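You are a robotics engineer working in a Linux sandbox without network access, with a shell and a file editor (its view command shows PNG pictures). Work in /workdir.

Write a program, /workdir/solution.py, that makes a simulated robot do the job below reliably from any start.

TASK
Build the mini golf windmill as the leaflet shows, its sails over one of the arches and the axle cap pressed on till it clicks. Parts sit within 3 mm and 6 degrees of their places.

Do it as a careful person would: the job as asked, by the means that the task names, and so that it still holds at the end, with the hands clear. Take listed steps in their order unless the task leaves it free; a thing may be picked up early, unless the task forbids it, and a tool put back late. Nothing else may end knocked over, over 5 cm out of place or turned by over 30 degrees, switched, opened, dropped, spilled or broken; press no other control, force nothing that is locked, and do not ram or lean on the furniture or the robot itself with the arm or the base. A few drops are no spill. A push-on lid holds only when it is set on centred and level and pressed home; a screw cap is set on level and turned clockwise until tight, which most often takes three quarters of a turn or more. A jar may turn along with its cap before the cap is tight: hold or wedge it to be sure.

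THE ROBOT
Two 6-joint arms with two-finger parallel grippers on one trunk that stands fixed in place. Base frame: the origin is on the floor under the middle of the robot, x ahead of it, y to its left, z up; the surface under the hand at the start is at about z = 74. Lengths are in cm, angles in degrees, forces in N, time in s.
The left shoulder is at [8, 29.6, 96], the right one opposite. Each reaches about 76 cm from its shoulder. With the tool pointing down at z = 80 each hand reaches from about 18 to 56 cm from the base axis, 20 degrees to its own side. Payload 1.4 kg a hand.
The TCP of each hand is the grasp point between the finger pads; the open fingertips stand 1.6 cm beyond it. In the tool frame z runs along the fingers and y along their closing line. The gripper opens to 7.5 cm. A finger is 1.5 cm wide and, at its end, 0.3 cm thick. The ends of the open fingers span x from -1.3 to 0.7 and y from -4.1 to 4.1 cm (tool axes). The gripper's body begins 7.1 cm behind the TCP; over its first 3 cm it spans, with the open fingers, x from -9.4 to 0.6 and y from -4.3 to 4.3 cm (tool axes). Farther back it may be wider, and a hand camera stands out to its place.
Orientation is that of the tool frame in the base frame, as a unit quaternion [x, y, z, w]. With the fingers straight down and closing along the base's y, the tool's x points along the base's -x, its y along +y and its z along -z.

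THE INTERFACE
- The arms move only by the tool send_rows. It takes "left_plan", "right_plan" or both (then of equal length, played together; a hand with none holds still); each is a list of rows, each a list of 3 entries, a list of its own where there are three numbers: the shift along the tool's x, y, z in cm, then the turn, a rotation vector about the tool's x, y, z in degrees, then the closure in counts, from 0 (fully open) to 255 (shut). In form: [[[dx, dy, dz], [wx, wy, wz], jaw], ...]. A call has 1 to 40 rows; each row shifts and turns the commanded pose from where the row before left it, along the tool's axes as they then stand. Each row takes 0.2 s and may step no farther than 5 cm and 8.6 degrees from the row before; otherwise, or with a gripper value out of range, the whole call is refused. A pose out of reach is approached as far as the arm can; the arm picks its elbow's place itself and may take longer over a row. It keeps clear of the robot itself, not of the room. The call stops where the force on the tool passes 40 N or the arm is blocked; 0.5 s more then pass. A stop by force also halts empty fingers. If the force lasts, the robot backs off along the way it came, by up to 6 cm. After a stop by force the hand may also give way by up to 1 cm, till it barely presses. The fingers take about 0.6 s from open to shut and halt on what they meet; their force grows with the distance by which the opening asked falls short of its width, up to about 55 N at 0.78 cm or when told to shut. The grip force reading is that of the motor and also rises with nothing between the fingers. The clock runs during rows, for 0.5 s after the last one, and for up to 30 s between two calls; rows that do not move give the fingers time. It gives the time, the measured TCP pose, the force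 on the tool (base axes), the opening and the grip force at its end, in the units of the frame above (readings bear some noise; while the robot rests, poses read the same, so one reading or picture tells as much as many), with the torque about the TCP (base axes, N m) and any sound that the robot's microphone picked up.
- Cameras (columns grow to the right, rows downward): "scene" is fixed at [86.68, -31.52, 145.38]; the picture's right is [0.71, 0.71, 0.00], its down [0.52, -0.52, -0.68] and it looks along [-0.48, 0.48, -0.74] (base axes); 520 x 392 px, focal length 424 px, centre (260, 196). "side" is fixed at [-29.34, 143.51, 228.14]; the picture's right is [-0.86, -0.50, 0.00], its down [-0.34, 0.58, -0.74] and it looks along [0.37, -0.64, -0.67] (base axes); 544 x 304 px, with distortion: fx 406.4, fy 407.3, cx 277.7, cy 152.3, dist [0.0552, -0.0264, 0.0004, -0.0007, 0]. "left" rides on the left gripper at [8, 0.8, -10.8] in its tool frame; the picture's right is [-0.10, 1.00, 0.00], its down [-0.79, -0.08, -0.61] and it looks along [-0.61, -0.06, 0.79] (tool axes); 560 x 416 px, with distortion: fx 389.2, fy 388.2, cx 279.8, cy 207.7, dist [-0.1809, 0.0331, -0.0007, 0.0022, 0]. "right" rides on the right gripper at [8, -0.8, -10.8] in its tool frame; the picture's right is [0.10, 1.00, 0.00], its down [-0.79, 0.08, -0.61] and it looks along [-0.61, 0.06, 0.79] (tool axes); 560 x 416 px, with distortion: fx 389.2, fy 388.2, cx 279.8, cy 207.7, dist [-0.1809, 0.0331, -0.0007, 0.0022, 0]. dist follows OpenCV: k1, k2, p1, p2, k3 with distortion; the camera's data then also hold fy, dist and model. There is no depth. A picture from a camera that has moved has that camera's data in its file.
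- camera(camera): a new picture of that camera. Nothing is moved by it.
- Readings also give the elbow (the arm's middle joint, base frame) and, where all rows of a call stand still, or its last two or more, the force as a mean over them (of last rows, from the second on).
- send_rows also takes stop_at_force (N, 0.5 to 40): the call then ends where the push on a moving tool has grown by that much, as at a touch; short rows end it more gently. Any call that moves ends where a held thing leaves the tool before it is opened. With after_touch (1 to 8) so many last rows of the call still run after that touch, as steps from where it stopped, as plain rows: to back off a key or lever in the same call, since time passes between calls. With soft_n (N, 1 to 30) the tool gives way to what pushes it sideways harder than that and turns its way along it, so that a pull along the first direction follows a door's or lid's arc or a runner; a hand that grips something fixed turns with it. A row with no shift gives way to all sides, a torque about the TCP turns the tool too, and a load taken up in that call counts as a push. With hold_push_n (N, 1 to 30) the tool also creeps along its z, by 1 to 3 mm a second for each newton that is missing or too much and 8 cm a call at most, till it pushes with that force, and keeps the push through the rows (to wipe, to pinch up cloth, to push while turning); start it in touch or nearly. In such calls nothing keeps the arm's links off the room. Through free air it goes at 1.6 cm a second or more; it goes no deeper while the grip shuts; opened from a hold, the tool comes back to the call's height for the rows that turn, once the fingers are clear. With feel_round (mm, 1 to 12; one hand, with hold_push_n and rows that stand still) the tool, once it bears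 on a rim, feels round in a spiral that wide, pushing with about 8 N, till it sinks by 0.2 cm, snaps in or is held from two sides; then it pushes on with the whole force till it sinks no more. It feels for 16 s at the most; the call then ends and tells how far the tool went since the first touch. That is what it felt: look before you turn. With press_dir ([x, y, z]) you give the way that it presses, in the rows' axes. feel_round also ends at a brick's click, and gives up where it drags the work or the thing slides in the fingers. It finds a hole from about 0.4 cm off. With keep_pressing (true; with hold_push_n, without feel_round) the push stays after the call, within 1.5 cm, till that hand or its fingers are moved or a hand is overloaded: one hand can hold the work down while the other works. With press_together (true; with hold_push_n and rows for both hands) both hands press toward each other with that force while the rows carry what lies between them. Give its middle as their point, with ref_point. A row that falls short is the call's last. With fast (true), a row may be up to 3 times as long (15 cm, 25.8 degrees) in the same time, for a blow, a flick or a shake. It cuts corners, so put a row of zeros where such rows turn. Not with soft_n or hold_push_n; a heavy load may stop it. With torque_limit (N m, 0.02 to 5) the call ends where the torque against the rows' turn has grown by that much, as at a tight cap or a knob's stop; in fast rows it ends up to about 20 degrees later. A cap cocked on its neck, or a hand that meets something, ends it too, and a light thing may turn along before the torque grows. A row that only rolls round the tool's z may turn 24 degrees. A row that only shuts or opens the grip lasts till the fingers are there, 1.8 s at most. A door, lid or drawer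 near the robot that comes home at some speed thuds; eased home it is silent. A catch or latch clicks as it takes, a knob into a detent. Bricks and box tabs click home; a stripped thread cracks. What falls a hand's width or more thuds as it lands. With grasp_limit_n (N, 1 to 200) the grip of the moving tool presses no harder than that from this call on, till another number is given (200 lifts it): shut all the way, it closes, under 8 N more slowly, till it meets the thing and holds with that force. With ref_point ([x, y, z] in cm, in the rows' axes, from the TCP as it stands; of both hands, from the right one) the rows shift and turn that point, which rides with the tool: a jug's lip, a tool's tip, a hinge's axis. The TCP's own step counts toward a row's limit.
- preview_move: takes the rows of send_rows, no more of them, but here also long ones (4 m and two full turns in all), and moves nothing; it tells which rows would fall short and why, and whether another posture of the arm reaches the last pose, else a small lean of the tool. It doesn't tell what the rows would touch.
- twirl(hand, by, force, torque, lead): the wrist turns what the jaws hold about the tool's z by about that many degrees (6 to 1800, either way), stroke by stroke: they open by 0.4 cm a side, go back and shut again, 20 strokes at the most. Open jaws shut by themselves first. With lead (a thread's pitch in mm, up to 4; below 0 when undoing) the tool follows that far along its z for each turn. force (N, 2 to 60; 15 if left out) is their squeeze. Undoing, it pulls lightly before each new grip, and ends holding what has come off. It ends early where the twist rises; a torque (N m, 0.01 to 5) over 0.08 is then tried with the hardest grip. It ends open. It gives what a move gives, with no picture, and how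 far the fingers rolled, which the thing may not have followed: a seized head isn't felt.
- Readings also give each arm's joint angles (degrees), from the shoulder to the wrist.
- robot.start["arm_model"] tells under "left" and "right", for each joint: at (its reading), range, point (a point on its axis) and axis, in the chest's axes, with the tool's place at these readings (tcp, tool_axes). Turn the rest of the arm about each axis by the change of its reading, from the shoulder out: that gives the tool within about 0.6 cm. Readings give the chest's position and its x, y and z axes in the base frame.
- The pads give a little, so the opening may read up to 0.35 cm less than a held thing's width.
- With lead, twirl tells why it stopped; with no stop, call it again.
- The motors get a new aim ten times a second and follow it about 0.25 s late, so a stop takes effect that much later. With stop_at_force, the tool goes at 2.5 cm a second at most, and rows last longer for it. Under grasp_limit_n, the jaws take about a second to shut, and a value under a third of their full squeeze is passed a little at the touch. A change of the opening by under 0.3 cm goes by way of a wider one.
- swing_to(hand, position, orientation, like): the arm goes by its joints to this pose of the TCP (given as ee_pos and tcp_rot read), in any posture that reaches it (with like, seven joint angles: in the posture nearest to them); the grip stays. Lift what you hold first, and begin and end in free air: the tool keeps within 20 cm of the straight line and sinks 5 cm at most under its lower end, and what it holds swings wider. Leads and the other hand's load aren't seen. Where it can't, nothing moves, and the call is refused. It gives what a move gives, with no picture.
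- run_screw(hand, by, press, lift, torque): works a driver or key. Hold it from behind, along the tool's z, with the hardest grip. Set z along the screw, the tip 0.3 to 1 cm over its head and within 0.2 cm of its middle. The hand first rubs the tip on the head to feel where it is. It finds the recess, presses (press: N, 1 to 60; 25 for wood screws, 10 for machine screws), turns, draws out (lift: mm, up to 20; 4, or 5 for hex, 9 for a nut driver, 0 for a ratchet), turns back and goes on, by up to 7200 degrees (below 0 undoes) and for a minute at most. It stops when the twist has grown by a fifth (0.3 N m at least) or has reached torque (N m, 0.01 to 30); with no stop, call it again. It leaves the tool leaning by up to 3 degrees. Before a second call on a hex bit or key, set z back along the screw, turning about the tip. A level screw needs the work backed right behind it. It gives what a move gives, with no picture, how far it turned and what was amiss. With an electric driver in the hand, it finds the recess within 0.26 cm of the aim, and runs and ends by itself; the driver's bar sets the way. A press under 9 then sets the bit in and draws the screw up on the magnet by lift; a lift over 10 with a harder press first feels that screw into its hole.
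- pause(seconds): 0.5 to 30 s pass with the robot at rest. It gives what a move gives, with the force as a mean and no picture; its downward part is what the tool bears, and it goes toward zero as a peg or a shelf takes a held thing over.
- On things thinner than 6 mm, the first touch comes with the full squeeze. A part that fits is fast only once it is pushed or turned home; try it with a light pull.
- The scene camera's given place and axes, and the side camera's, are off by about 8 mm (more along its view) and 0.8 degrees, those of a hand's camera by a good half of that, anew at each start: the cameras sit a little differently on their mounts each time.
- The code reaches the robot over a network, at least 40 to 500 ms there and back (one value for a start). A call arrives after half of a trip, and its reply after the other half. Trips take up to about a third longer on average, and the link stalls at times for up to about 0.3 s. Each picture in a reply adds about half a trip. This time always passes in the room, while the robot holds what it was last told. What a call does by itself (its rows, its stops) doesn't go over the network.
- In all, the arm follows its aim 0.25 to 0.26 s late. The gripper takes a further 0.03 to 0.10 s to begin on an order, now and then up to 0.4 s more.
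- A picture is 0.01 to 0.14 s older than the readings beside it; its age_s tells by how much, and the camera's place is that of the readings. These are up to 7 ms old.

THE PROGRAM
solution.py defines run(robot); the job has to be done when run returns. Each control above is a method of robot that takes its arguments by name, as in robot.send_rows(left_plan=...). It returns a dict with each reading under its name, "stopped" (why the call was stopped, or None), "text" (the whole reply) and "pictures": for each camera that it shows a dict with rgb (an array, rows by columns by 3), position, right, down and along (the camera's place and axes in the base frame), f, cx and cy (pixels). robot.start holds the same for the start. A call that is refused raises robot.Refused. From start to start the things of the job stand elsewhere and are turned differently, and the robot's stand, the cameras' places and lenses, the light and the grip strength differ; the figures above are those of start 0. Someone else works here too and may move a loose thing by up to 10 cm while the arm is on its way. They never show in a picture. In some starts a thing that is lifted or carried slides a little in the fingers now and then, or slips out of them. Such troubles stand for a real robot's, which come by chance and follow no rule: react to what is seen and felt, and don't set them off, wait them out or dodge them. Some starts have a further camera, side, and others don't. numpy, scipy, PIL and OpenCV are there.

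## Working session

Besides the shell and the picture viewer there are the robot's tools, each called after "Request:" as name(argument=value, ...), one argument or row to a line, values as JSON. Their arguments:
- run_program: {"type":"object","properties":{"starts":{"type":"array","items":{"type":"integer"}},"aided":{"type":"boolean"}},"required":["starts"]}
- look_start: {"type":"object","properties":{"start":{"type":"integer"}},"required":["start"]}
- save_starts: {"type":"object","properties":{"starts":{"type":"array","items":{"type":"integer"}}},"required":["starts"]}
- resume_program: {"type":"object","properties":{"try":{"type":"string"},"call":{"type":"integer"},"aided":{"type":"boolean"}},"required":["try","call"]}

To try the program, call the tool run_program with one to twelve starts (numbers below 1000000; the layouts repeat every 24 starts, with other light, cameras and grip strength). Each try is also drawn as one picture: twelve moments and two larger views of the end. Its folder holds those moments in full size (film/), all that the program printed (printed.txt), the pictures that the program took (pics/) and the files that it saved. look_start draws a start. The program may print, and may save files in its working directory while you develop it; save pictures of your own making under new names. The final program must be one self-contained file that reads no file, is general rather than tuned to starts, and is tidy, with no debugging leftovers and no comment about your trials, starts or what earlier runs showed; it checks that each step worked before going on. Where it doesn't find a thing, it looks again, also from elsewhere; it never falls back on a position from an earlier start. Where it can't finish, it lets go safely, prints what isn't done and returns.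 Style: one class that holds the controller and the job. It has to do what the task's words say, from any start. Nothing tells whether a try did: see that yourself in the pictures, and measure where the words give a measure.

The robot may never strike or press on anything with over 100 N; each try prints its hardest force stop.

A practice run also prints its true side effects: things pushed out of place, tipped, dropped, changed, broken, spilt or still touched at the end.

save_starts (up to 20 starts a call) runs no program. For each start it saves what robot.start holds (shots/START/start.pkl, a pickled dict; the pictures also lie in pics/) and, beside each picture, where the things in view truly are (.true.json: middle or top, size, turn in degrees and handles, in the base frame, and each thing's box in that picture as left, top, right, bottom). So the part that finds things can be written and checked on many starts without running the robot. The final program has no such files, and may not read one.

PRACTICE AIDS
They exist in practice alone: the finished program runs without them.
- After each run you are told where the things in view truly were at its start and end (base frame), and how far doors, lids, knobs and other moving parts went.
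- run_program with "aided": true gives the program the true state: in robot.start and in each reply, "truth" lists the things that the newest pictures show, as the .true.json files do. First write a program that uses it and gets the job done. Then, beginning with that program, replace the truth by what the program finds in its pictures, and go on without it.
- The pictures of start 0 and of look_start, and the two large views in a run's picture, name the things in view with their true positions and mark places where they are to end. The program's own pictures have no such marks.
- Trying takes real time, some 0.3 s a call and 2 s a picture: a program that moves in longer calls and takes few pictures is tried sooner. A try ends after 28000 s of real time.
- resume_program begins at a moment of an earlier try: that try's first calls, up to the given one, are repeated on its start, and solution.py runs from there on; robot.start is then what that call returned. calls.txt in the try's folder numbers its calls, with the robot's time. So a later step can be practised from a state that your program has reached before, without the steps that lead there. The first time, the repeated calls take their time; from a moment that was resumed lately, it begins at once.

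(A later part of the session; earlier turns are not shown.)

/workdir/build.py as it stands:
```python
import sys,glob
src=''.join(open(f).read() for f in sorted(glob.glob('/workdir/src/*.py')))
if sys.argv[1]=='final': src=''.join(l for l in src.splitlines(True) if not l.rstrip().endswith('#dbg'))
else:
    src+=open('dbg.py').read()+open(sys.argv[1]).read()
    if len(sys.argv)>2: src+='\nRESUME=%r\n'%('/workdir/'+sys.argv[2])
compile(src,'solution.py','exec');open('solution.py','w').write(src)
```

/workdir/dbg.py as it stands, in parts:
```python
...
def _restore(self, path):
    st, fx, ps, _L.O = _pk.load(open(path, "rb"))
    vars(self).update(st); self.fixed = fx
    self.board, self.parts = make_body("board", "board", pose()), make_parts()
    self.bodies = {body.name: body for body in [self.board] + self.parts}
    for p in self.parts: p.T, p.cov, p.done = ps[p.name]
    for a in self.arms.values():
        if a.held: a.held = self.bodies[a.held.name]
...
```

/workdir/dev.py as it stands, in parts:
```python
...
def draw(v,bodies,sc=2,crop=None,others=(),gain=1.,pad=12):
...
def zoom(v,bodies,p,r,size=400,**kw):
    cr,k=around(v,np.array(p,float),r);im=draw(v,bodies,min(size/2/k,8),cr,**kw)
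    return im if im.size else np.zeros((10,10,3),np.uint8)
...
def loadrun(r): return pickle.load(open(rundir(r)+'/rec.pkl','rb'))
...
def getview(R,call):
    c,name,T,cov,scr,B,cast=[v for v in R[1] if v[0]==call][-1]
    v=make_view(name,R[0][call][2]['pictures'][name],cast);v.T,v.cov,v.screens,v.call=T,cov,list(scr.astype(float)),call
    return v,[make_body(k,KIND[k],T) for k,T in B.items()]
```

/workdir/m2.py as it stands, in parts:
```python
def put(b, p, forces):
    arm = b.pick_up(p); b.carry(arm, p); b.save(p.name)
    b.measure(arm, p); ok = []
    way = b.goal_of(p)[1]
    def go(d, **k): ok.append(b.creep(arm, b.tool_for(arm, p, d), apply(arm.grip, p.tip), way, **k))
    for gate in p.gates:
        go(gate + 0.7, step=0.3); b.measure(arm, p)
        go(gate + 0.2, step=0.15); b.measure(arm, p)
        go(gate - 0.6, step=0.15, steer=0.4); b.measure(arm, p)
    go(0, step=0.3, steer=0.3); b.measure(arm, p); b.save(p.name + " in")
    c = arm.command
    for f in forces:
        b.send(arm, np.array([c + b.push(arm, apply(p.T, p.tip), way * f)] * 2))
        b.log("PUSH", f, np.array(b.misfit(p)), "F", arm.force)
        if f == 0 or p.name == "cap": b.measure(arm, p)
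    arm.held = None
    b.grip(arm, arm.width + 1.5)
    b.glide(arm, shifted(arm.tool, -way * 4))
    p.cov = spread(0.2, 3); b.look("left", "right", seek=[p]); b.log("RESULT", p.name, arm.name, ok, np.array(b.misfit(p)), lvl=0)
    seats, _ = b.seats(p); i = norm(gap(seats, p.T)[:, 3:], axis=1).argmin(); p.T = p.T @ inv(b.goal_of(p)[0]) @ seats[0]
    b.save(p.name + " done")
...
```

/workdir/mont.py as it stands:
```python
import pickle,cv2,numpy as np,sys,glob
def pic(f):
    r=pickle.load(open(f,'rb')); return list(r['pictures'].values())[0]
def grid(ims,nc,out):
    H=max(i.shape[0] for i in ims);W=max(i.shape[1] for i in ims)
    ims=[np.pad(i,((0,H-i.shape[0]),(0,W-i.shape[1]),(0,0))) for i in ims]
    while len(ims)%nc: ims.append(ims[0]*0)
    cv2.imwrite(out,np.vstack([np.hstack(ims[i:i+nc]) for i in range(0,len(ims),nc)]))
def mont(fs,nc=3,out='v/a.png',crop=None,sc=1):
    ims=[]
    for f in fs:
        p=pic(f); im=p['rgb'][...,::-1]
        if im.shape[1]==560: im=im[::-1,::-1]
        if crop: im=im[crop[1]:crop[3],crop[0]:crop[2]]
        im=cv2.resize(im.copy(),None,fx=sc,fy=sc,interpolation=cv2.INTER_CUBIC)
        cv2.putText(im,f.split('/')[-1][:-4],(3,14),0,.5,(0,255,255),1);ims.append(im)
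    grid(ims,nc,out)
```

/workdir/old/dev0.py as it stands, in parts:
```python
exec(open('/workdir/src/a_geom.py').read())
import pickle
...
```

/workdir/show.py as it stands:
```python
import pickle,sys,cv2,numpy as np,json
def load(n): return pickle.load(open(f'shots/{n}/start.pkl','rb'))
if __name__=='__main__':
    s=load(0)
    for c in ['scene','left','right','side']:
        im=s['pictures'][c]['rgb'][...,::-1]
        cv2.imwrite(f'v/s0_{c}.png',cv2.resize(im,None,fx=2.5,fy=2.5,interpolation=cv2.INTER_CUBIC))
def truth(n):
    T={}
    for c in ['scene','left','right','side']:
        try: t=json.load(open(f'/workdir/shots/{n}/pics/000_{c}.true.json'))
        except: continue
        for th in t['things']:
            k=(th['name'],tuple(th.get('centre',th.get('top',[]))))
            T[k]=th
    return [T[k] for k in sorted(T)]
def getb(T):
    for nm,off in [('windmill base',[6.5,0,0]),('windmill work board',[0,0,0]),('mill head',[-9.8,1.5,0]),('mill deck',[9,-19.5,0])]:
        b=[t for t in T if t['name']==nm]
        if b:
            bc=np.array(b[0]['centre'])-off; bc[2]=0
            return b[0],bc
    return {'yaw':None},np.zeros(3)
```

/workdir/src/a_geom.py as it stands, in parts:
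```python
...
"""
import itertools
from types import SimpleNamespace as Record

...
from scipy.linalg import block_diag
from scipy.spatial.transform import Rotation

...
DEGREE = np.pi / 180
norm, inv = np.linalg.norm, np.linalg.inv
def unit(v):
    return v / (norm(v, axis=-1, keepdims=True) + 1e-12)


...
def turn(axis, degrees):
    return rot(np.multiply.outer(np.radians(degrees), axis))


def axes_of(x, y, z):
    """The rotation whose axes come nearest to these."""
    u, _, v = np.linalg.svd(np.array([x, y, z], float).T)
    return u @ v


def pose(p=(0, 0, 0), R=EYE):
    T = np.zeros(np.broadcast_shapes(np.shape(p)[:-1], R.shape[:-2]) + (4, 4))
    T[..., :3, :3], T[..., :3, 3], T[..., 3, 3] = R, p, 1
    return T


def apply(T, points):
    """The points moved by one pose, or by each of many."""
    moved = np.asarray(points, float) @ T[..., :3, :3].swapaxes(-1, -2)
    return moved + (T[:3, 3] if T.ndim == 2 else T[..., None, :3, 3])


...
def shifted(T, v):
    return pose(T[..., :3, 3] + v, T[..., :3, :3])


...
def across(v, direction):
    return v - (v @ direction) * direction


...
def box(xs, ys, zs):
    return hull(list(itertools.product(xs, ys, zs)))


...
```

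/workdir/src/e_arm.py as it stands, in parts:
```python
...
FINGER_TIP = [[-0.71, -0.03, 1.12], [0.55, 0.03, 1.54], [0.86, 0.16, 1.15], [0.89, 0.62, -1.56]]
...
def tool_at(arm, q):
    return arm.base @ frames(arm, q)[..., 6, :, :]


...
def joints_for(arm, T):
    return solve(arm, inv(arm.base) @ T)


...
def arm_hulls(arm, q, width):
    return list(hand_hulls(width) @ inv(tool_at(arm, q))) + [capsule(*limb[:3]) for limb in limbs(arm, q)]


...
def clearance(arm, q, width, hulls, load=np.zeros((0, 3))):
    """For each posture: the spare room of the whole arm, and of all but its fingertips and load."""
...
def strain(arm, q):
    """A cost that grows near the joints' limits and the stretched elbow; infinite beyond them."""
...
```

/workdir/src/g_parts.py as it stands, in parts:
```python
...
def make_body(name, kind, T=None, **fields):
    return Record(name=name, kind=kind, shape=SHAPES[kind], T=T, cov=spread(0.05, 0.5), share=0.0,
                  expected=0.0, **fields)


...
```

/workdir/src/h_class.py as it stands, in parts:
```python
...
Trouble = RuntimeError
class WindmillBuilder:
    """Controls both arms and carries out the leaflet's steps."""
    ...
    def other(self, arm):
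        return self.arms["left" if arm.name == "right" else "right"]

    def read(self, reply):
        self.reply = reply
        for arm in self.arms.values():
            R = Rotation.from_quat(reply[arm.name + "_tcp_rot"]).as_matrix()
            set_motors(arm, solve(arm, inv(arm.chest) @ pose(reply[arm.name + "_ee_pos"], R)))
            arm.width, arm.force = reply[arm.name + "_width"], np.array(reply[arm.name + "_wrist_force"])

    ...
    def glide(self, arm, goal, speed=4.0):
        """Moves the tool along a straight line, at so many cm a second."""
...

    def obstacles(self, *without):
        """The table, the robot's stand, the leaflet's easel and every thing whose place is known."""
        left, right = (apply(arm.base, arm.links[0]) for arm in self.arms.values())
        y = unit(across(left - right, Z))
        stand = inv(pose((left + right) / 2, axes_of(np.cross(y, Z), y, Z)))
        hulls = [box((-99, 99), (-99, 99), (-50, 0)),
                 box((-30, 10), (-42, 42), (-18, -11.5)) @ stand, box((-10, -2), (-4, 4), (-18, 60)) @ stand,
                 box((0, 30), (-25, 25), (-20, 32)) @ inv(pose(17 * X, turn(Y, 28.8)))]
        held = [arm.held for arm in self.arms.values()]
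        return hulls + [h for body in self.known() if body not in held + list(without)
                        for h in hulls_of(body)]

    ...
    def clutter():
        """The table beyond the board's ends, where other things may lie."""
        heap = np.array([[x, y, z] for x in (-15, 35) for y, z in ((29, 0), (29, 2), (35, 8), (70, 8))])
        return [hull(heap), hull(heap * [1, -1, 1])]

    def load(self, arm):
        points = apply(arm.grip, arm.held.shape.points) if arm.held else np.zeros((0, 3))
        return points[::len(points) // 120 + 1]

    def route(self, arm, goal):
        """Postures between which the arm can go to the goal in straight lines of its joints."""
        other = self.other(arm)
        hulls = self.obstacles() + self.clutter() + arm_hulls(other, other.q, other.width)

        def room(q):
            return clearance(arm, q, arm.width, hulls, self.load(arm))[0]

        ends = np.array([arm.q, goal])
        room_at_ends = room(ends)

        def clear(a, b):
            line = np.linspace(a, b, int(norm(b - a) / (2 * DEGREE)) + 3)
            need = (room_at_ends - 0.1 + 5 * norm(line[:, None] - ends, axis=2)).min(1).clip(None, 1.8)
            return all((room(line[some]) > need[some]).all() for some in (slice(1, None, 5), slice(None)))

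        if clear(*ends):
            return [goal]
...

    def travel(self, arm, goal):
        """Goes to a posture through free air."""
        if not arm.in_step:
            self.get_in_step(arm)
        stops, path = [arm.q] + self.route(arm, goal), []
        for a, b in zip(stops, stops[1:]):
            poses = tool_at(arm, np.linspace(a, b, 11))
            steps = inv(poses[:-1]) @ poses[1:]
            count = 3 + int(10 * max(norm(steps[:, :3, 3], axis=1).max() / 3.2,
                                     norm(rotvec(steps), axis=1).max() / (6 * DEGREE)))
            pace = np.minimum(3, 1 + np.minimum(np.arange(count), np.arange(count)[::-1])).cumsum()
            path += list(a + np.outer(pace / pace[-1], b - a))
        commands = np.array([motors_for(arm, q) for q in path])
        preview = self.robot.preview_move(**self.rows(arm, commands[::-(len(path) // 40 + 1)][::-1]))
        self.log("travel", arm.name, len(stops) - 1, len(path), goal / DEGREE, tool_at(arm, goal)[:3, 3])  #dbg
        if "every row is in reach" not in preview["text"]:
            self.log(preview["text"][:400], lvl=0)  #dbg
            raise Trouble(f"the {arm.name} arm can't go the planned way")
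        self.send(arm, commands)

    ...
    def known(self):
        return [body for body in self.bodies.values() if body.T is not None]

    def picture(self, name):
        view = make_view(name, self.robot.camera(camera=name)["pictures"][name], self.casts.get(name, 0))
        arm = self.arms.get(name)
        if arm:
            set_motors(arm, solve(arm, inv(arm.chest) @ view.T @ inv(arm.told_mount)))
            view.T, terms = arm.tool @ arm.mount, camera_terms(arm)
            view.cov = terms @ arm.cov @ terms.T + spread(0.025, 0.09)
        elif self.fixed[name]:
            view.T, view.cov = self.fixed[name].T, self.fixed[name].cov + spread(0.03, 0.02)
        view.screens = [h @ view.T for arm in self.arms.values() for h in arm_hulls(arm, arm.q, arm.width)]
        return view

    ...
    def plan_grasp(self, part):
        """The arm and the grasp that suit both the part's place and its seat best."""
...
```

Request:
resume_program(
  try="009_start5",
  call=300,
  aided=true,
)

```text
start 5: the program ran to its end; ended at 380 s after 67 calls; force stops 0; side effects: none; picture: runs/010_start5/film.png
truly, at the start (base frame, cm): plain mill wall middle [47.0, 27.0, 80.0], turned 0.0 degrees; arched mill wall middle [28.5, 24.0, 78.7], turned -90.0 degrees; plain mill wall middle [47.0, 21.0, 80.0], turned 0.0 degrees; arched mill wall middle [34.5, 24.0, 78.7], turned -90.0 degrees; mill deck middle [48.0, -15.5, 76.0], turned -90.0 degrees; tower tube middle [21.8, 13.4, 78.8], turned -55.0 degrees; mill head middle [29.2, 5.5, 78.9], turned -90.0 degrees; cork spacer middle [32.2, 11.7, 75.4], turned 148.0 degrees; sail cross middle [32.5, -15.0, 75.5], turned -90.0 degrees; yellow axle cap middle [20.7, -0.1, 74.6], turned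 -94.0 degrees; green long-sleeved shirt middle [38.1, 45.1, 76.6], its own corners (two of the hem, then the upper outer ends) [[33.5, 44.5, 74.3], [33.0, 48.9, 74.1], [40.6, 51.2, 75.6], [46.0, 41.5, 74.4]], the middle of its top edge [41.4, 54.9, 74.2], 17% lying open; windmill base middle [45.5, 4.0, 75.5], turned -90.0 degrees; windmill work board middle [39.0, 4.0, 75.5], turned -90.0 degrees; red t-shirt middle [35.2, -38.0, 76.2], its own corners (two of the hem, then the upper outer ends) [[30.1, -40.4, 74.3], [35.6, -37.4, 74.2], [38.4, -44.2, 74.1], [30.8, -26.5, 74.1]], the middle of its top edge [39.7, -34.5, 74.2], 22% lying open; windmill leaflet middle [67.5, 5.1, 87.3], turned -93.0 degrees; folded t-shirt middle [61.1, -35.0, 77.1], turned -89.0 degrees
truly, at the end (base frame, cm): plain mill wall middle [45.5, 7.8, 80.2], turned 0.0 degrees; arched mill wall middle [42.3, 3.9, 80.1], turned -90.0 degrees; plain mill wall middle [45.5, 0.2, 80.2], turned 0.0 degrees; arched mill wall middle [48.7, 3.9, 80.1], turned -90.0 degrees; mill deck middle [45.5, 4.0, 85.3], turned -90.0 degrees; tower tube middle [45.5, 3.9, 89.0], turned 4.0 degrees; mill head middle [29.2, 5.5, 78.9], turned -90.0 degrees; cork spacer middle [32.2, 11.7, 75.4], turned 148.0 degrees; sail cross middle [32.5, -15.0, 75.5], turned -90.0 degrees; yellow axle cap middle [20.7, -0.1, 74.6], turned -94.0 degrees; windmill base middle [45.5, 4.0, 75.5], turned -90.0 degrees; windmill work board middle [39.0, 4.0, 75.5], turned -90.0 degrees; windmill leaflet middle [67.5, 5.1, 87.3], turned -93.0 degrees; red t-shirt middle [35.2, -38.0, 76.2], its own corners (two of the hem, then the upper outer ends) [[30.1, -40.4, 74.3], [35.6, -37.4, 74.2], [38.4, -44.2, 74.1], [30.8, -26.5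, 74.1]], the middle of its top edge [39.7, -34.5, 74.2], 22% lying open; folded t-shirt middle [61.1, -35.0, 77.1], turned -89.0 degrees; folded t-shirt middle [61.0, -35.9, 75.0], turned -91.0 degrees
RESULT tube left [True, True, True, True] [0.02 0.04 0.48]
Traceback (most recent call last):
  File "solution.py", line 1420, in run
    main(b)
    ~~~~^^^
  File "solution.py", line 1449, in main
    for p in b.parts[5:7]: put(b, p, [3, 6, 0])
                           ~~~^^^^^^^^^^^^^^^^^
  File "solution.py", line 1427, in put
    arm = b.pick_up(p); b.carry(arm, p); b.save(p.name)
  File "solution.py", line 1292, in pick_up
    self.travel(arm, joints_for(arm, shifted(tool, above * up)))
    ~~~~~~~~~~~^^^^^^^^^^^^^^^^^^^^^^^^^^^^^^^^^^^^^^^^^^^^^^^^^
  File "solution.py", line 1013, in travel
    stops, path = [arm.q] + self.route(arm, goal), []
                            ~~~~~~~~~~^^^^^^^^^^^
  File "solution.py", line 1007, in route
    raise Trouble(f"the {arm.name} arm has no free way")
RuntimeError: the left arm has no free way
```

```bash
cd /workdir && grep -v "^2.*send\|look \|  bobo" runs/010_start5/log.txt | cut -c1-230 | sed -n 14,75p
```

```text
2   17     1   creep [-0.06 -0.05 -0.34 -0.32  0.23  0.15] lead -0.00 [-0.5  0.3  0.9]
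2   18     1   creep [-0.1  -0.09 -0.1  -0.34  0.09 -0.08] lead 0.00 [-0.4  0.4  1.5]
2   19     1   creep [ 0.01 -0.08 -0.01 -0.44  0.08  0.05] lead 0.01 [0.  0.2 0.4]
1   20     1 gripped 4.32 10.8 [ 0.01 -0.09  0.02  0.4   0.19  0.09]
1   23     1 travel right 1 17 [ 71.76  -2.26 123.52  19.17  44.23  74.86] [-12.14  -0.43  23.16]
1   25     1 travel left 2 18 [-19.41  39.16  68.63  69.84  30.05 -94.68] [ 6.64  0.41 20.99]
1   26     1 STATE tube call 26 t 349.0
1   28     1 measure tube 0.99/128 [-0.2   0.31  4.35  0.72 -0.8   0.01] sd [0.03 0.02 0.02 0.21 0.4  1.49] grip [-0.61  0.01  1.53] est-true [ 0.02  0.05 -0.02] true [ 6.3  0.3 19.4] tilt 1 yaw 4.0
2   29     1   creep [ 0.06 -0.15 -1.05 -0.69  0.15 -0.07] lead 0.03 [-5.5  1.4 -0.8]
2   30     1   creep [-0.03 -0.09 -0.69 -0.42  0.3  -0.29] lead -0.01 [0.9 0.1 0.8]
2   31     1   creep [-0.14  0.03 -0.35 -0.11  0.11 -0.18] lead -0.05 [-4.1  1.3  0.2]
2   32     1   creep [ 0.2  -0.01  0.1  -0.19 -0.39 -0.22] lead -0.20 [ 2.7 -1.2  0.5]
1   34     1 measure tube 0.99/128 [-0.19  0.02  2.68  0.35  0.27  0.  ] sd [0.04 0.02 0.02 0.21 0.52 1.48] grip [-0.63 -0.03  1.55] est-true [0.01 0.09 0.01] true [ 6.4  0.  17.7] tilt 0 yaw 4.0
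2   35     1   creep [-0.09 -0.07 -0.36 -0.43 -0.06 -0.08] lead 0.23 [-4.3  0.8 -0.8]
2   36     1   creep [ 0.03  0.01 -0.14 -0.13 -0.28 -0.12] lead 0.15 [ 2.4 -0.5  0. ]
2   37     1   creep [ 0.03  0.05  0.1  -0.01 -0.19 -0.05] lead 0.05 [ 2.  -1.6  0.1]
1   39     1 measure tube 1.00/129 [-0.09 -0.16  2.28 -0.35  0.19 -0.  ] sd [0.04 0.02 0.02 0.2  0.51 1.47] grip [-0.59 -0.02  1.55] est-true [0.01 0.07 0.02] true [ 6.5 -0.1 17.3] tilt 1 yaw 4.0
2   40     1   creep [ 0.1   0.13 -0.53  0.32 -0.26 -0.  ] lead 0.06 [ 2.8 -0.2  0.4]
2   41     1   creep [ 0.05  0.06 -0.42  0.33 -0.12 -0.13] lead 0.11 [ 1.9 -0.2  0.6]
2   42     1   creep [-0.01  0.02 -0.36  0.31 -0.27 -0.1 ] lead 0.19 [ 1.9 -1.9  0.6]
2   43     1   creep [ 0.06  0.09 -0.31  0.26 -0.16 -0.02] lead 0.30 [ 0.8 -0.3  1.2]
2   44     1   creep [-0.02  0.09 -0.28  0.27  0.02  0.01] lead 0.42 [-0.5  1.   0.8]
2   45     1   creep [-0.08  0.03 -0.14  0.28  0.02  0.  ] lead 0.43 [-2.6 -0.6  0.9]
2   46     1   creep [-0.04  0.02  0.06  0.28  0.02  0.  ] lead 0.36 [ 0.5  0.1 -0.3]
1   48     1 measure tube 1.00/129 [ 0.09  0.    1.54 -0.21 -0.27  0.  ] sd [0.04 0.02 0.02 0.2  0.51 1.47] grip [-0.61 -0.05  1.54] est-true [ 0.11  0.08 -0.02] true [ 6.5  0.  16.6] tilt 1 yaw 4.0
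2   49     1   creep [-0.01 -0.1  -1.08 -0.03  0.1  -0.03] lead 0.00 [ 1.1 -1.3  1.7]
2   50     1   creep [-0.02 -0.01 -0.86  0.09  0.36  0.07] lead 0.11 [-0.3  0.2  1.3]
2   51     1   creep [-0.06 -0.02 -0.53  0.    0.3   0.09] lead 0.08 [-0.4 -0.2  1.7]
2   52     1   creep [-0.08 -0.05 -0.19  0.01  0.3   0.09] lead 0.04 [-0.6  0.2  1.2]
2   53     1   creep [-0.02  0.05  0.05  0.08  0.38  0.13] lead -0.01 [-0.3 -0.4  2.2]
1   55     2 measure tube 0.99/129 [ 0.11  0.03  0.   -0.17 -0.24  0.  ] sd [0.04 0.02 0.02 0.2  0.51 1.47] grip [-0.64 -0.04  1.52] est-true [ 0.08  0.08 -0.07] true [ 6.5  0.  15.1] tilt 1 yaw 4.0
1   55     2 STATE tube in call 55 t 366.9
1   56     2 PUSH 3 [-0.05  0.11  0.21] F [-4.3  0.6  2.6]
1   57     2 PUSH 6 [-0.1   0.11  0.74] F [-3.   1.7  4.3]
1   58     2 PUSH 0 [0.05 0.29 1.24] F [-1.5  0.9  0.8]
1   60     2 measure tube 0.99/129 [ 0.05  0.03 -0.    0.71 -0.    0.01] sd [0.04 0.02 0.02 0.19 0.55 1.47] grip [-0.66 -0.02  1.5 ] est-true [ 0.01  0.08 -0.06] true [ 6.5 -0.2 15.1] tilt 0 yaw 4.0
0   64     2 RESULT tube left [True, True, True, True] [0.02 0.04 0.48]
1   64     2 STATE tube done call 64 t 374.1
1   64     2 plan head left 0.73 = 0.10 + 0.57 + 0.06 best 0.03 0.02 [0.  0.  1.9] [ 0.34  0.   -0.94] [-36.32  37.95  57.32  68.43 -11.35 -34.32]
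1   64     2 plan head right inf = inf + inf + 2.00 best 0.07 0.05 [0.  0.  1.9] [0. 0. 1.] [ 45.08    nan    nan    nan   1.1  -45.49]
1   65     2 travel right 1 17 [-10.  -5. 100.  62.   0.   0.] [ -2.66 -39.33  28.95]
Traceback (most recent call last):
  File "solution.py", line 1420, in run
    main(b)
    ~~~~^^^
  File "solution.py", line 1449, in main
    for p in b.parts[5:7]: put(b, p, [3, 6, 0])
                           ~~~^^^^^^^^^^^^^^^^^
  File "solution.py", line 1427, in put
    arm = b.pick_up(p); b.carry(arm, p); b.save(p.name)
  File "solution.py", line 1292, in pick_up
    self.travel(arm, joints_for(arm, shifted(tool, above * up)))
    ~~~~~~~~~~~^^^^^^^^^^^^^^^^^^^^^^^^^^^^^^^^^^^^^^^^^^^^^^^^^
  File "solution.py", line 1013, in travel
    stops, path = [arm.q] + self.route(arm, goal), []
                            ~~~~~~~~~~^^^^^^^^^^^
  File "solution.py", line 1007, in route
    raise Trouble(f"the {arm.name} arm has no free way")
RuntimeError: the left arm has no free way
```

```bash
cd /workdir && cat >> dev.py <<'E'
def state(path):
    b=WindmillBuilder.__new__(WindmillBuilder);_restore(b,glob.glob('/workdir/runs/'+path)[0]);return b
E
cat > t7.py <<'E'
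exec(open('dev.py').read())
b=state('010*/state_tube_done.pkl')
p=b.parts[6];arm,grasp,width=b.plan_grasp(p)
o=b.other(arm);o.q=np.radians([-10,-5,100,62,0,0])
tool=p.T@grasp;up=unit(across(Z,tool[:3,1]))
above = 1.5 + (apply(p.T, p.shape.points) @ up).max() - (apply(tool, FINGER_TIP) @ up).min()
goal=joints_for(arm,shifted(tool,above*up));print(arm.q/DEGREE,goal/DEGREE,above,tool)
arm.width=7
hulls=b.obstacles()+b.clutter()
line=np.linspace(arm.q,goal,30)
print(clearance(arm,line,7,hulls)[0])
print(tool_at(arm,line)[::3,:3,3])
E
python3 t7.py
```

```text
[-19.35  40.04  69.47  68.55  31.27 -94.38] [-47.8   15.43 114.49  35.98 -13.46 -46.19] 6.180082042526287 [[-0.94 -0.    0.33 -7.9 ]
 [-0.01  1.   -0.01  1.53]
 [-0.33 -0.02 -0.94  5.62]
 [ 0.    0.    0.    1.  ]]
[ 0.86  0.45 -0.03 -0.36 -0.86 -1.31 -1.57 -1.52 -1.75 -1.57 -1.37 -1.37 -1.15 -0.88 -0.73 -0.54 -0.09  0.21  0.67  0.69  0.7   0.71  0.97  1.37  1.83  2.28  2.63  2.78  2.94  3.1 ]
[[ 6.67  0.2  20.21]
 [ 4.78 -0.47 19.07]
 [ 2.93 -0.92 17.95]
 [ 1.16 -1.15 16.88]
 [-0.52 -1.18 15.86]
 [-2.09 -1.02 14.92]
 [-3.56 -0.7  14.06]
 [-4.9  -0.22 13.3 ]
 [-6.12  0.38 12.64]
 [-7.23  1.1  12.1 ]]
```

```bash
cd /workdir && python3 - <<'E'
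s=open('src/h_class.py').read()
a=s.index("        def clear(a, b):"); b=s.index("    def travel(")
s=s[:a]+'''        @functools.cache
        def clear(i, k):
            line = np.linspace(nodes[i], nodes[k], int(norm(nodes[k] - nodes[i]) / (2 * DEGREE)) + 3)
            need = (room_at_ends - 0.1 + 5 * norm(line[:, None] - ends, axis=2)).min(1).clip(None, 1.8)
            return all((room(line[some]) > need[some]).all() for some in (slice(1, None, 5), slice(None)))

        if clear(0, 1):
            return [goal]
        middles = tool_at(arm, arm.q + self.rng.uniform(-0.3, 1.3, (300, 1)).clip(0, 1) * (goal - arm.q))
        sizes = self.rng.uniform(0.3, 1.1, (300, 1))
        vias = joints_for(arm, shifted(middles, sizes * self.rng.normal([-3, 0, 9], [7, 8, 6], (300, 3))))
        vias = vias + sizes ** 3 * self.rng.normal(0, [0, 0, 0, 0.3, 0.3, 0.3], vias.shape)
        vias = vias[strain(arm, vias) < 0.7 + strain(arm, ends).clip(None, 1).max()]
        nodes = np.vstack([ends, vias[room(vias) > 2.2][:100]])
        lengths = (norm((nodes[:, None] - nodes) * [2, 2, 2, 1, 1, 0.5], axis=2) + 0.3)
        for _ in range(400):
            before, path = dijkstra(lengths, indices=0, return_predecessors=True)[1], [1]
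            while path[0] > 0:
                path.insert(0, before[path[0]])
            if path[0] < 0:
                break
            blocked = next((edge for edge in zip(path, path[1:]) if not clear(*sorted(edge))), None)
            if not blocked:
                return list(nodes[path[1:]])
            lengths[blocked] = lengths[blocked[::-1]] = np.inf
        raise Trouble(f"the {arm.name} arm has no free way")

'''+s[b:]
s=s.replace("        ends = np.array([arm.q, goal])\n","        nodes = ends = np.array([arm.q, goal])\n")
s+='''
    def back_off(self, arm, way):
        """Draws the hand back along the way until it has room."""
        tools = shifted(arm.tool, np.outer(np.arange(2, 12.0), way))
        q = joints_for(arm, tools)
        count = np.isfinite(strain(arm, q)).cumprod().sum()
        if count:
            room = clearance(arm, q[:count], arm.width, self.obstacles(), self.load(arm))[0]
            self.glide(arm, tools[room.clip(None, 1.5).argmax()])
'''
open('src/h_class.py','w').write(s)
s=open('src/a_geom.py').read()
s=s.replace("import itertools\n","import functools\nimport itertools\n").replace("from scipy.spatial.transform","from scipy.sparse.csgraph import dijkstra\nfrom scipy.spatial.transform")
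open('src/a_geom.py','w').write(s)
s=open('m2.py').read()
s=s.replace("b.glide(arm, shifted(arm.tool, -way * 4))","b.back_off(arm, -way)").replace("    for p in b.parts[5:7]","    a = b.arms['left']; b.back_off(a, Z)\n    for p in b.parts[6:7]")
open('m2.py','w').write(s)
E
python3 --version; python3 build.py m2.py runs/010_start5/state_tube_done.pkl
```

```text
Python 3.13.15
```

Request:
resume_program(
  try="010_start5",
  call=364,
  aided=true,
)

```text
start 5: the program ran to its end; ended at 566 s after 181 calls; force stops 0; side effects: none; picture: runs/011_start5/film.png
truly, at the start (base frame, cm): plain mill wall middle [47.0, 27.0, 80.0], turned 0.0 degrees; arched mill wall middle [28.5, 24.0, 78.7], turned -90.0 degrees; plain mill wall middle [47.0, 21.0, 80.0], turned 0.0 degrees; arched mill wall middle [34.5, 24.0, 78.7], turned -90.0 degrees; mill deck middle [48.0, -15.5, 76.0], turned -90.0 degrees; tower tube middle [21.8, 13.4, 78.8], turned -55.0 degrees; mill head middle [29.2, 5.5, 78.9], turned -90.0 degrees; cork spacer middle [32.2, 11.7, 75.4], turned 148.0 degrees; sail cross middle [32.5, -15.0, 75.5], turned -90.0 degrees; yellow axle cap middle [20.7, -0.1, 74.6], turned -94.0 degrees; green long-sleeved shirt middle [38.1, 45.1, 76.6], its own corners (two of the hem, then the upper outer ends) [[33.5, 44.5, 74.3], [33.0, 48.9, 74.1], [40.6, 51.2, 75.6], [46.0, 41.5, 74.4]], the middle of its top edge [41.4, 54.9, 74.2], 17% lying open; windmill base middle [45.5, 4.0, 75.5], turned -90.0 degrees; windmill work board middle [39.0, 4.0, 75.5], turned -90.0 degrees; red t-shirt middle [35.2, -38.0, 76.2], its own corners (two of the hem, then the upper outer ends) [[30.1, -40.4, 74.3], [35.6, -37.4, 74.2], [38.4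, -44.2, 74.1], [30.8, -26.5, 74.1]], the middle of its top edge [39.7, -34.5, 74.2], 22% lying open; windmill leaflet middle [67.5, 5.1, 87.3], turned -93.0 degrees; folded t-shirt middle [61.1, -35.0, 77.1], turned -89.0 degrees
truly, at the end (base frame, cm): plain mill wall middle [45.6, 7.8, 80.2], turned 0.0 degrees; arched mill wall middle [42.3, 4.0, 80.1], turned -90.0 degrees; plain mill wall middle [45.5, 0.2, 80.2], turned 0.0 degrees; arched mill wall middle [48.7, 4.0, 80.1], turned -90.0 degrees; mill deck middle [45.6, 4.0, 85.3], turned -90.0 degrees; tower tube middle [45.6, 4.0, 89.0], turned 2.0 degrees; mill head middle [43.4, 4.0, 95.3], turned -91.0 degrees; cork spacer middle [42.4, 4.0, 95.4], turned 89.0 degrees; sail cross middle [40.6, 4.1, 95.4], turned -90.0 degrees; yellow axle cap middle [20.7, -0.1, 74.6], turned -94.0 degrees; windmill work board middle [39.0, 4.0, 75.5], turned -90.0 degrees; windmill base middle [45.5, 4.0, 75.5], turned -90.0 degrees; green long-sleeved shirt middle [38.1, 45.1, 76.6], its own corners (two of the hem, then the upper outer ends) [[33.5, 44.5, 74.3], [33.0, 48.9, 74.1], [40.6, 51.2, 75.6], [46.0, 41.5, 74.4]], the middle of its top edge [41.4, 54.9, 74.2], 17% lying open; red t-shirt middle [35.2, -38.0, 76.2], its own corners (two of the hem, then the upper outer ends) [[30.1, -40.4, 74.3], [35.6, -37.4, 74.2], [38.4, -44.2, 74.1], [30.8, -26.5, 74.1]], the middle of its top edge [39.7, -34.5, 74.2], 22% lying open
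RESULT head left [True, True, True, True] [0.11 0.06 0.74]
RESULT spacer left [True, True, True, True] [0.12 0.09 0.53]
RESULT sails right [True, True, True, True] [0.12 0.07 0.87]
Traceback (most recent call last):
  File "solution.py", line 1434, in run
    main(b)
    ~~~~^^^
  File "solution.py", line 1466, in main
    put(b, b.parts[9], [2, 4, 7, 10, 14, 0])
    ~~~^^^^^^^^^^^^^^^^^^^^^^^^^^^^^^^^^^^^^
  File "solution.py", line 1441, in put
    arm = b.pick_up(p); b.carry(arm, p); b.save(p.name)
  File "solution.py", line 1299, in pick_up
    raise Trouble(f"the {part.name} has moved")
RuntimeError: the cap has moved
```

```bash
cd /workdir && grep "measure\|confirm\|plan\|STATE\|gripped\|PUSH" runs/011_start5/log.txt | cut -c1-200 | sed 's/ sd \[[^]]*\]//' ; tail -14 runs/011_start5/log.txt | head -5 | cut -c1-200
cat > t8.py <<'E'
exec(open('dev.py').read())
R=loadrun(sys.argv[1]);ims=[]
for c in sys.argv[2:]:
    c=c.split(':');calls=[v[0] for v in R[1]];k=int(c[0]);k=calls[k] if k<0 else k
    v,B=getview(R,k)
    if len(c)>1:
        p=[b for b in B if b.name.startswith(c[1])][0];im=zoom(v,B if len(c)<4 else [make_body('x','cap',pose([0,0,-99]))],p.T[:3,3],float(c[2]) if len(c)>2 else 5,420)
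    else: im=draw(v,B,1.2)
    cv2.putText(im,'%d %s'%(k,v.name),(3,14),0,.5,(0,255,255),1);ims.append(im)
grid(ims,min(len(ims),2 if max(i.shape[1] for i in ims)>500 else 3),'v/a.png')
E
python3 t8.py '011*' -1 -2
```

```text
1    1     0 plan head left 0.73 = 0.10 + 0.57 + 0.06 best 0.03 0.02 [0.  0.  1.9] [ 0.34  0.   -0.94] [-36.32  37.95  57.32  68.43 -11.35 -34.32]
1    1     0 plan head right inf = inf + inf + 2.00 best 0.07 0.05 [0.  0.  1.9] [0. 0. 1.] [ 45.08    nan    nan    nan   1.1  -45.49]
1    9     0 confirm head 0.94/134 [-7.47  1.49  3.09] est-true [ 0.07  0.01 -0.02] true [-9.8  1.5  4.9] tilt 90 yaw -90.0
1   17     0 confirm head 0.93/192 [-7.48  1.5   3.12] est-true [0.07 0.01 0.01] true [-9.8  1.5  4.9] tilt 90 yaw -90.0
1   20     0 gripped 4.96 15.1 [ 0.04 -0.01  0.06 -0.3   0.05 -0.07]
1   25     1 STATE head call 25 t 411.1
1   27     1 measure head 0.91/287 [-0.2  -0.36  4.28  0.01  0.02  0.38] grip [0.6  0.   2.43] est-true [ 0.16  0.01 -0.01] true [ 4.  -0.3 25.6] tilt 90 yaw -91.0
1   32     1 measure head 0.90/287 [-0.09  0.14  2.57  0.86  1.2  -0.35] grip [0.59 0.01 2.48] est-true [0.04 0.07 0.04] true [ 4.3  0.1 23.9] tilt 89 yaw -91.0
1   37     1 measure head 0.91/285 [-0.02  0.07  2.3   0.08  0.64 -0.39] grip [0.59 0.   2.46] est-true [0.06 0.04 0.05] true [ 4.3  0.1 23.6] tilt 90 yaw -91.0
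1   44     1 measure head 0.89/272 [ 0.06  0.03  1.47 -0.11 -0.13 -0.56] grip [0.55 0.01 2.47] est-true [0.09 0.   0.05] true [ 4.3  0.1 22.7] tilt 90 yaw -91.0
1   51     1 measure head 0.90/267 [ 0.05 -0.02  0.06 -0.24 -0.18 -0.39] grip [0.55 0.01 2.47] est-true [0.09 0.06 0.04] true [ 4.3  0.  21.3] tilt 90 yaw -91.0
1   51     1 STATE head in call 51 t 426.4
1   52     1 PUSH 3 [-0.06  0.03  0.41] F [ 3.7 -3.4  3.9]
1   53     1 PUSH 6 [-0.13  0.05  0.41] F [ 2.4 -2.4  4.8]
1   54     1 PUSH 0 [0.1  0.12 0.61] F [ 3.9 -2.5  0.7]
1   56     2 measure head 0.88/267 [ 0.04 -0.03  0.22 -0.21 -0.36 -0.54] grip [0.56 0.01 2.45] est-true [0.1  0.04 0.01] true [ 4.3  0.  21.4] tilt 90 yaw -90.0
1   60     2 STATE head done call 60 t 433.8
1   60     2 plan spacer left 0.59 = 0.13 + 0.44 + 0.02 best 0.05 0.09 [0.   0.   0.17] [-0.17  0.   -0.98] [-54.93   9.82 135.93 -39.1  -52.92 -14.04]
1   60     2 plan spacer right 0.65 = 0.13 + 0.46 + 0.06 best 0.13 0.11 [0.   0.   0.46] [-0.34  0.   -0.94] [ 61.97  32.47 129.18 -63.04  43.05 -98.06]
1   66     2 confirm spacer 0.98/52 [-6.82  7.69  1.47] est-true [-0.02 -0.01  0.07] true [-6.8  7.7  1.4] tilt 0 yaw 148.0
1   72     2 confirm spacer 0.99/60 [-6.81  7.68  1.47] est-true [-0.01 -0.02  0.07] true [-6.8  7.7  1.4] tilt 0 yaw 148.0
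1   75     2 gripped 2.31 13.6 [-0.02 -0.04  0.07  0.06 -0.23  0.98]
1   80     2 STATE spacer call 80 t 468.4
1   82     2 measure spacer 0.70/66 [-6.59  0.04 -0.16  0.02  1.62 -0.63] grip [-0.28  0.01  1.09] est-true [ 0.    0.07 -0.04] true [-3.2  0.1 21.4] tilt 89 yaw 89.
1   88     3 measure spacer 0.70/67 [-5.42 -0.01  0.01  0.    0.33  0.27] grip [-0.25 -0.01  1.03] est-true [-0.02  0.13  0.02] true [-2.   0.  21.5] tilt 90 yaw 89.
1   94     3 measure spacer 0.69/67 [-4.88  0.04  0.01  0.    0.06  0.25] grip [-0.25  0.    1.05] est-true [0.04 0.1  0.01] true [-1.5  0.1 21.5] tilt 90 yaw 89.0
1  100     3 measure spacer 0.67/65 [-4.14  0.07 -0.03  0.    0.17  0.01] grip [-0.26  0.    1.06] est-true [ 0.1   0.15 -0.02] true [-0.8  0.1 21.5] tilt 90 yaw 89.
1  109     3 measure spacer 0.89/56 [-0.1   0.    0.07 -0.01 -0.67  1.05] grip [-0.29  0.    1.08] est-true [ 0.06  0.17 -0.05] true [ 3.3  0.  21.6] tilt 91 yaw 89.
1  109     3 STATE spacer in call 109 t 487.2
1  110     3 PUSH 0 [0.04 0.12 1.18] F [-2.2  1.6  0.3]
1  112     3 measure spacer 0.81/57 [-0.09 -0.01  0.05 -0.01 -0.36  0.62] grip [-0.28  0.    1.09] est-true [ 0.08  0.16 -0.05] true [ 3.3  0.  21.6] tilt 91 yaw 89.
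1  116     3 STATE spacer done call 116 t 492.5
1  116     3 plan sails left 0.54 = 0.30 + 0.18 + 0.06 best 0.02 0.05 [0.   0.   1.36] [-0.34  0.   -0.94] [-55.01   3.57 130.09 -11.96 -48.76 -26.11]
1  116     3 plan sails right 0.20 = 0.02 + 0.12 + 0.06 best 0.01 0.04 [0.   0.   1.36] [-0.34  0.   -0.94] [ 57.67  12.75 125.18 -20.31  45.5   51.53]
1  122     4 confirm sails 0.99/295 [ -6.5  -19.02   0.66] est-true [-0.   -0.01  0.06] true [ -6.5 -19.    1.5] tilt 0 yaw -90.0
1  127     4 confirm sails 0.98/297 [ -6.51 -19.01   0.66] est-true [-0.01 -0.01  0.06] true [ -6.5 -19.    1.5] tilt 0 yaw -90.0
1  133     4 gripped 2.72 13.2 [-0.12 -0.04  0.03  0.13 -0.38 -0.17]
1  139     4 STATE sails call 139 t 531.3
1  141     4 measure sails 0.95/410 [-4.79  0.29 -0.36  0.02  1.63  0.29] grip [-0.56  0.02  2.29] est-true [-0.09  0.11 -0.01] true [-3.   0.3 21.2] tilt 89 yaw -90
1  147     4 measure sails 0.93/445 [-3.79  0.05  0.06 -0.   -0.1  -0.46] grip [-0.54  0.02  2.26] est-true [ 0.02  0.04 -0.04] true [-2.1  0.1 21.6] tilt 90 yaw -91
1  153     5 measure sails 0.96/452 [-3.16  0.03 -0.18 -0.   -0.03 -0.25] grip [-0.55  0.01  2.27] est-true [-0.05  0.01 -0.06] true [-1.4  0.1 21.4] tilt 90 yaw -90
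1  160     5 measure sails 0.92/455 [-2.34  0.07  0.04  0.   -0.05  0.52] grip [-0.54  0.01  2.3 ] est-true [-0.03  0.05 -0.03] true [-0.6  0.1 21.6] tilt 90 yaw -90
1  168     5 measure sails 0.94/444 [-0.07  0.02 -0.   -0.   -0.65  0.95] grip [-0.57  0.    2.26] est-true [-0.06 -0.03 -0.03] true [ 1.8  0.2 21.6] tilt 90 yaw -90
1  168     5 STATE sails in call 168 t 549.8
1  169     5 PUSH 0 [0.16 0.06 1.11] F [-1.  -2.3  0.5]
1  171     5 measure sails 0.94/442 [-0.09  0.03 -0.   -0.   -0.76  0.92] grip [-0.56  0.01  2.28] est-true [-0.04 -0.02 -0.02] true [ 1.8  0.2 21.6] tilt 90 yaw -90
1  175     6 STATE sails done call 175 t 554.6
1  175     6 plan cap left 0.51 = 0.06 + 0.44 + 0.02 best 0.06 0.06 [0.   0.   0.89] [-0.17  0.   -0.98] [-58.08   2.94 144.27 -40.49 -53.   -28.86]
1  175     6 plan cap right 0.38 = 0.07 + 0.30 + 0.02 best 0.07 0.04 [0.   0.   0.89] [-0.17  0.   -0.98] [ 62.04  16.34 135.61 -46.87  55.24  58.21]
1  181     6 confirm cap 0.49/48 [-18.51  -4.12   0.09] est-true [-0.19 -0.02  0.14] true [-18.3  -4.1   0.6] tilt 0 yaw -94.0
1  181     6     boboar 0.78/173 cacap 0.49/48
1  181     6 confirm cap 0.49/48 [-18.51  -4.12   0.09] est-true [-0.19 -0.02  0.14] true [-18.3  -4.1   0.6] tilt 0 yaw -94.0
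Traceback (most recent call last):
  File "solution.py", line 1434, in run
    main(b)
```

View /workdir/v/a.png

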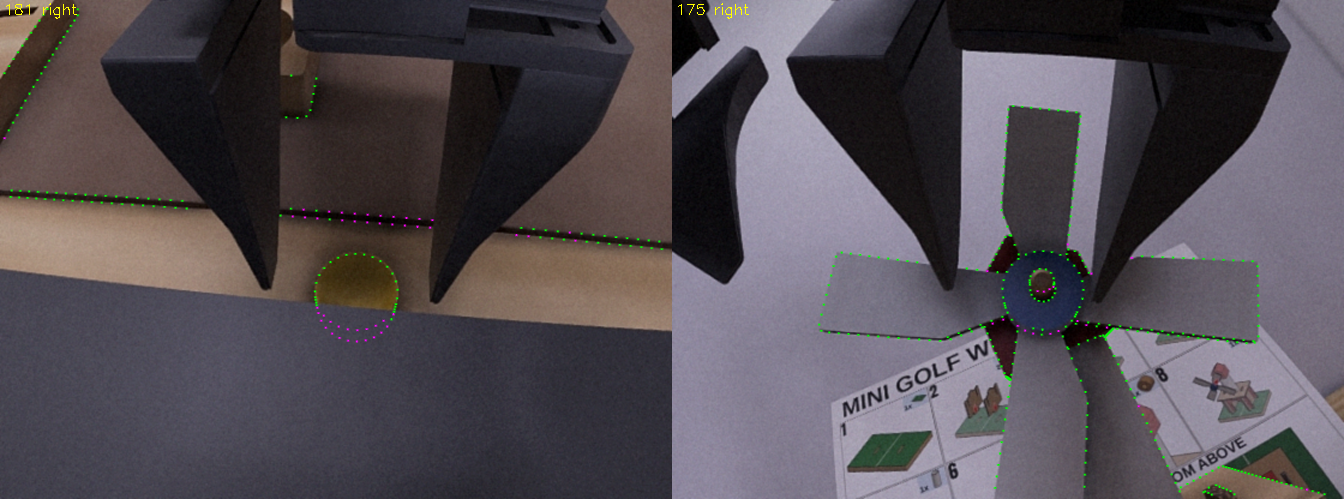

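```bash
cd /workdir && python3 - <<'E'
s=open('src/h_class.py').read()
a=s.index("    def obstacles("); b=s.index("        held = [arm.held for")
s=s[:a]+'''    def stand(self):
        """The robot's own platform and mast."""
        left, right = (apply(arm.base, arm.links[0]) for arm in self.arms.values())
        y = unit(across(left - right, Z))
        frame = inv(pose((left + right) / 2, axes_of(np.cross(y, Z), y, Z)))
        return [box((-30, 10), (-42, 42), (-18, -11.5)) @ frame, box((-10, -2), (-4, 4), (-18, 60)) @ frame]

    def obstacles(self, *without):
        """The table, the leaflet's easel, the robot's stand and every thing whose place is known."""
        hulls = [box((-99, 99), (-99, 99), (-50, 0)),
                 box((0, 30), (-25, 25), (-20, 32)) @ inv(pose(17 * X, turn(Y, 28.8)))] + self.stand()
'''+s[b:]
s=s.replace('''        view.screens = [h @ view.T for arm in self.arms.values() for h in arm_hulls(arm, arm.q, arm.width)]
''','''        robot = self.stand() + [h for arm in self.arms.values() for h in arm_hulls(arm, arm.q, arm.width)]
        view.screens = [h @ view.T for h in robot]
''')
open('src/h_class.py','w').write(s)
s=open('m2.py').read()
s=s[:s.index("    a = b.arms['left']")]+"    put(b, b.parts[9], [2, 4, 6, 8, 10, 12, 14, 0])\n"
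open('m2.py','w').write(s)
E
python3 build.py m2.py runs/011_start5/state_sails_done.pkl
```

```text
(no output)
```

Request:
resume_program(
  try="011_start5",
  call=539,
  aided=true,
)

```text
start 5: the program ran to its end; ended at 624 s after 75 calls; force stops 0; side effects: none; picture: runs/012_start5/film.png
truly, at the start (base frame, cm): plain mill wall middle [47.0, 27.0, 80.0], turned 0.0 degrees; arched mill wall middle [28.5, 24.0, 78.7], turned -90.0 degrees; plain mill wall middle [47.0, 21.0, 80.0], turned 0.0 degrees; arched mill wall middle [34.5, 24.0, 78.7], turned -90.0 degrees; mill deck middle [48.0, -15.5, 76.0], turned -90.0 degrees; tower tube middle [21.8, 13.4, 78.8], turned -55.0 degrees; mill head middle [29.2, 5.5, 78.9], turned -90.0 degrees; cork spacer middle [32.2, 11.7, 75.4], turned 148.0 degrees; sail cross middle [32.5, -15.0, 75.5], turned -90.0 degrees; yellow axle cap middle [20.7, -0.1, 74.6], turned -94.0 degrees; green long-sleeved shirt middle [38.1, 45.1, 76.6], its own corners (two of the hem, then the upper outer ends) [[33.5, 44.5, 74.3], [33.0, 48.9, 74.1], [40.6, 51.2, 75.6], [46.0, 41.5, 74.4]], the middle of its top edge [41.4, 54.9, 74.2], 17% lying open; windmill base middle [45.5, 4.0, 75.5], turned -90.0 degrees; windmill work board middle [39.0, 4.0, 75.5], turned -90.0 degrees; red t-shirt middle [35.2, -38.0, 76.2], its own corners (two of the hem, then the upper outer ends) [[30.1, -40.4, 74.3], [35.6, -37.4, 74.2], [38.4, -44.2, 74.1], [30.8, -26.5, 74.1]], the middle of its top edge [39.7, -34.5, 74.2], 22% lying open; windmill leaflet middle [67.5, 5.1, 87.3], turned -93.0 degrees; folded t-shirt middle [61.1, -35.0, 77.1], turned -89.0 degrees
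truly, at the end (base frame, cm): plain mill wall middle [45.6, 7.8, 80.2], turned 0.0 degrees; arched mill wall middle [42.3, 4.0, 80.1], turned -90.0 degrees; plain mill wall middle [45.6, 0.2, 80.2], turned 0.0 degrees; arched mill wall middle [48.7, 4.0, 80.1], turned -90.0 degrees; mill deck middle [45.6, 4.0, 85.3], turned -90.0 degrees; tower tube middle [45.7, 4.0, 89.0], turned 2.0 degrees; mill head middle [43.4, 4.0, 95.3], turned -90.0 degrees; cork spacer middle [42.4, 4.0, 95.4], turned 90.0 degrees; sail cross middle [40.7, 4.0, 95.4], turned -91.0 degrees; yellow axle cap middle [38.9, 4.0, 95.5], turned -90.0 degrees; windmill work board middle [39.0, 4.0, 75.5], turned -90.0 degrees; windmill base middle [45.5, 4.0, 75.5], turned -90.0 degrees; windmill leaflet middle [67.5, 5.1, 87.3], turned -93.0 degrees; green long-sleeved shirt middle [38.1, 45.1, 76.6], its own corners (two of the hem, then the upper outer ends) [[33.5, 44.5, 74.3], [33.0, 48.9, 74.1], [40.6, 51.2, 75.6], [46.0, 41.5, 74.4]], the middle of its top edge [41.4, 54.9, 74.2], 17% lying open
RESULT cap right [True, True, True, True] [0.32 0.4  3.91]
```

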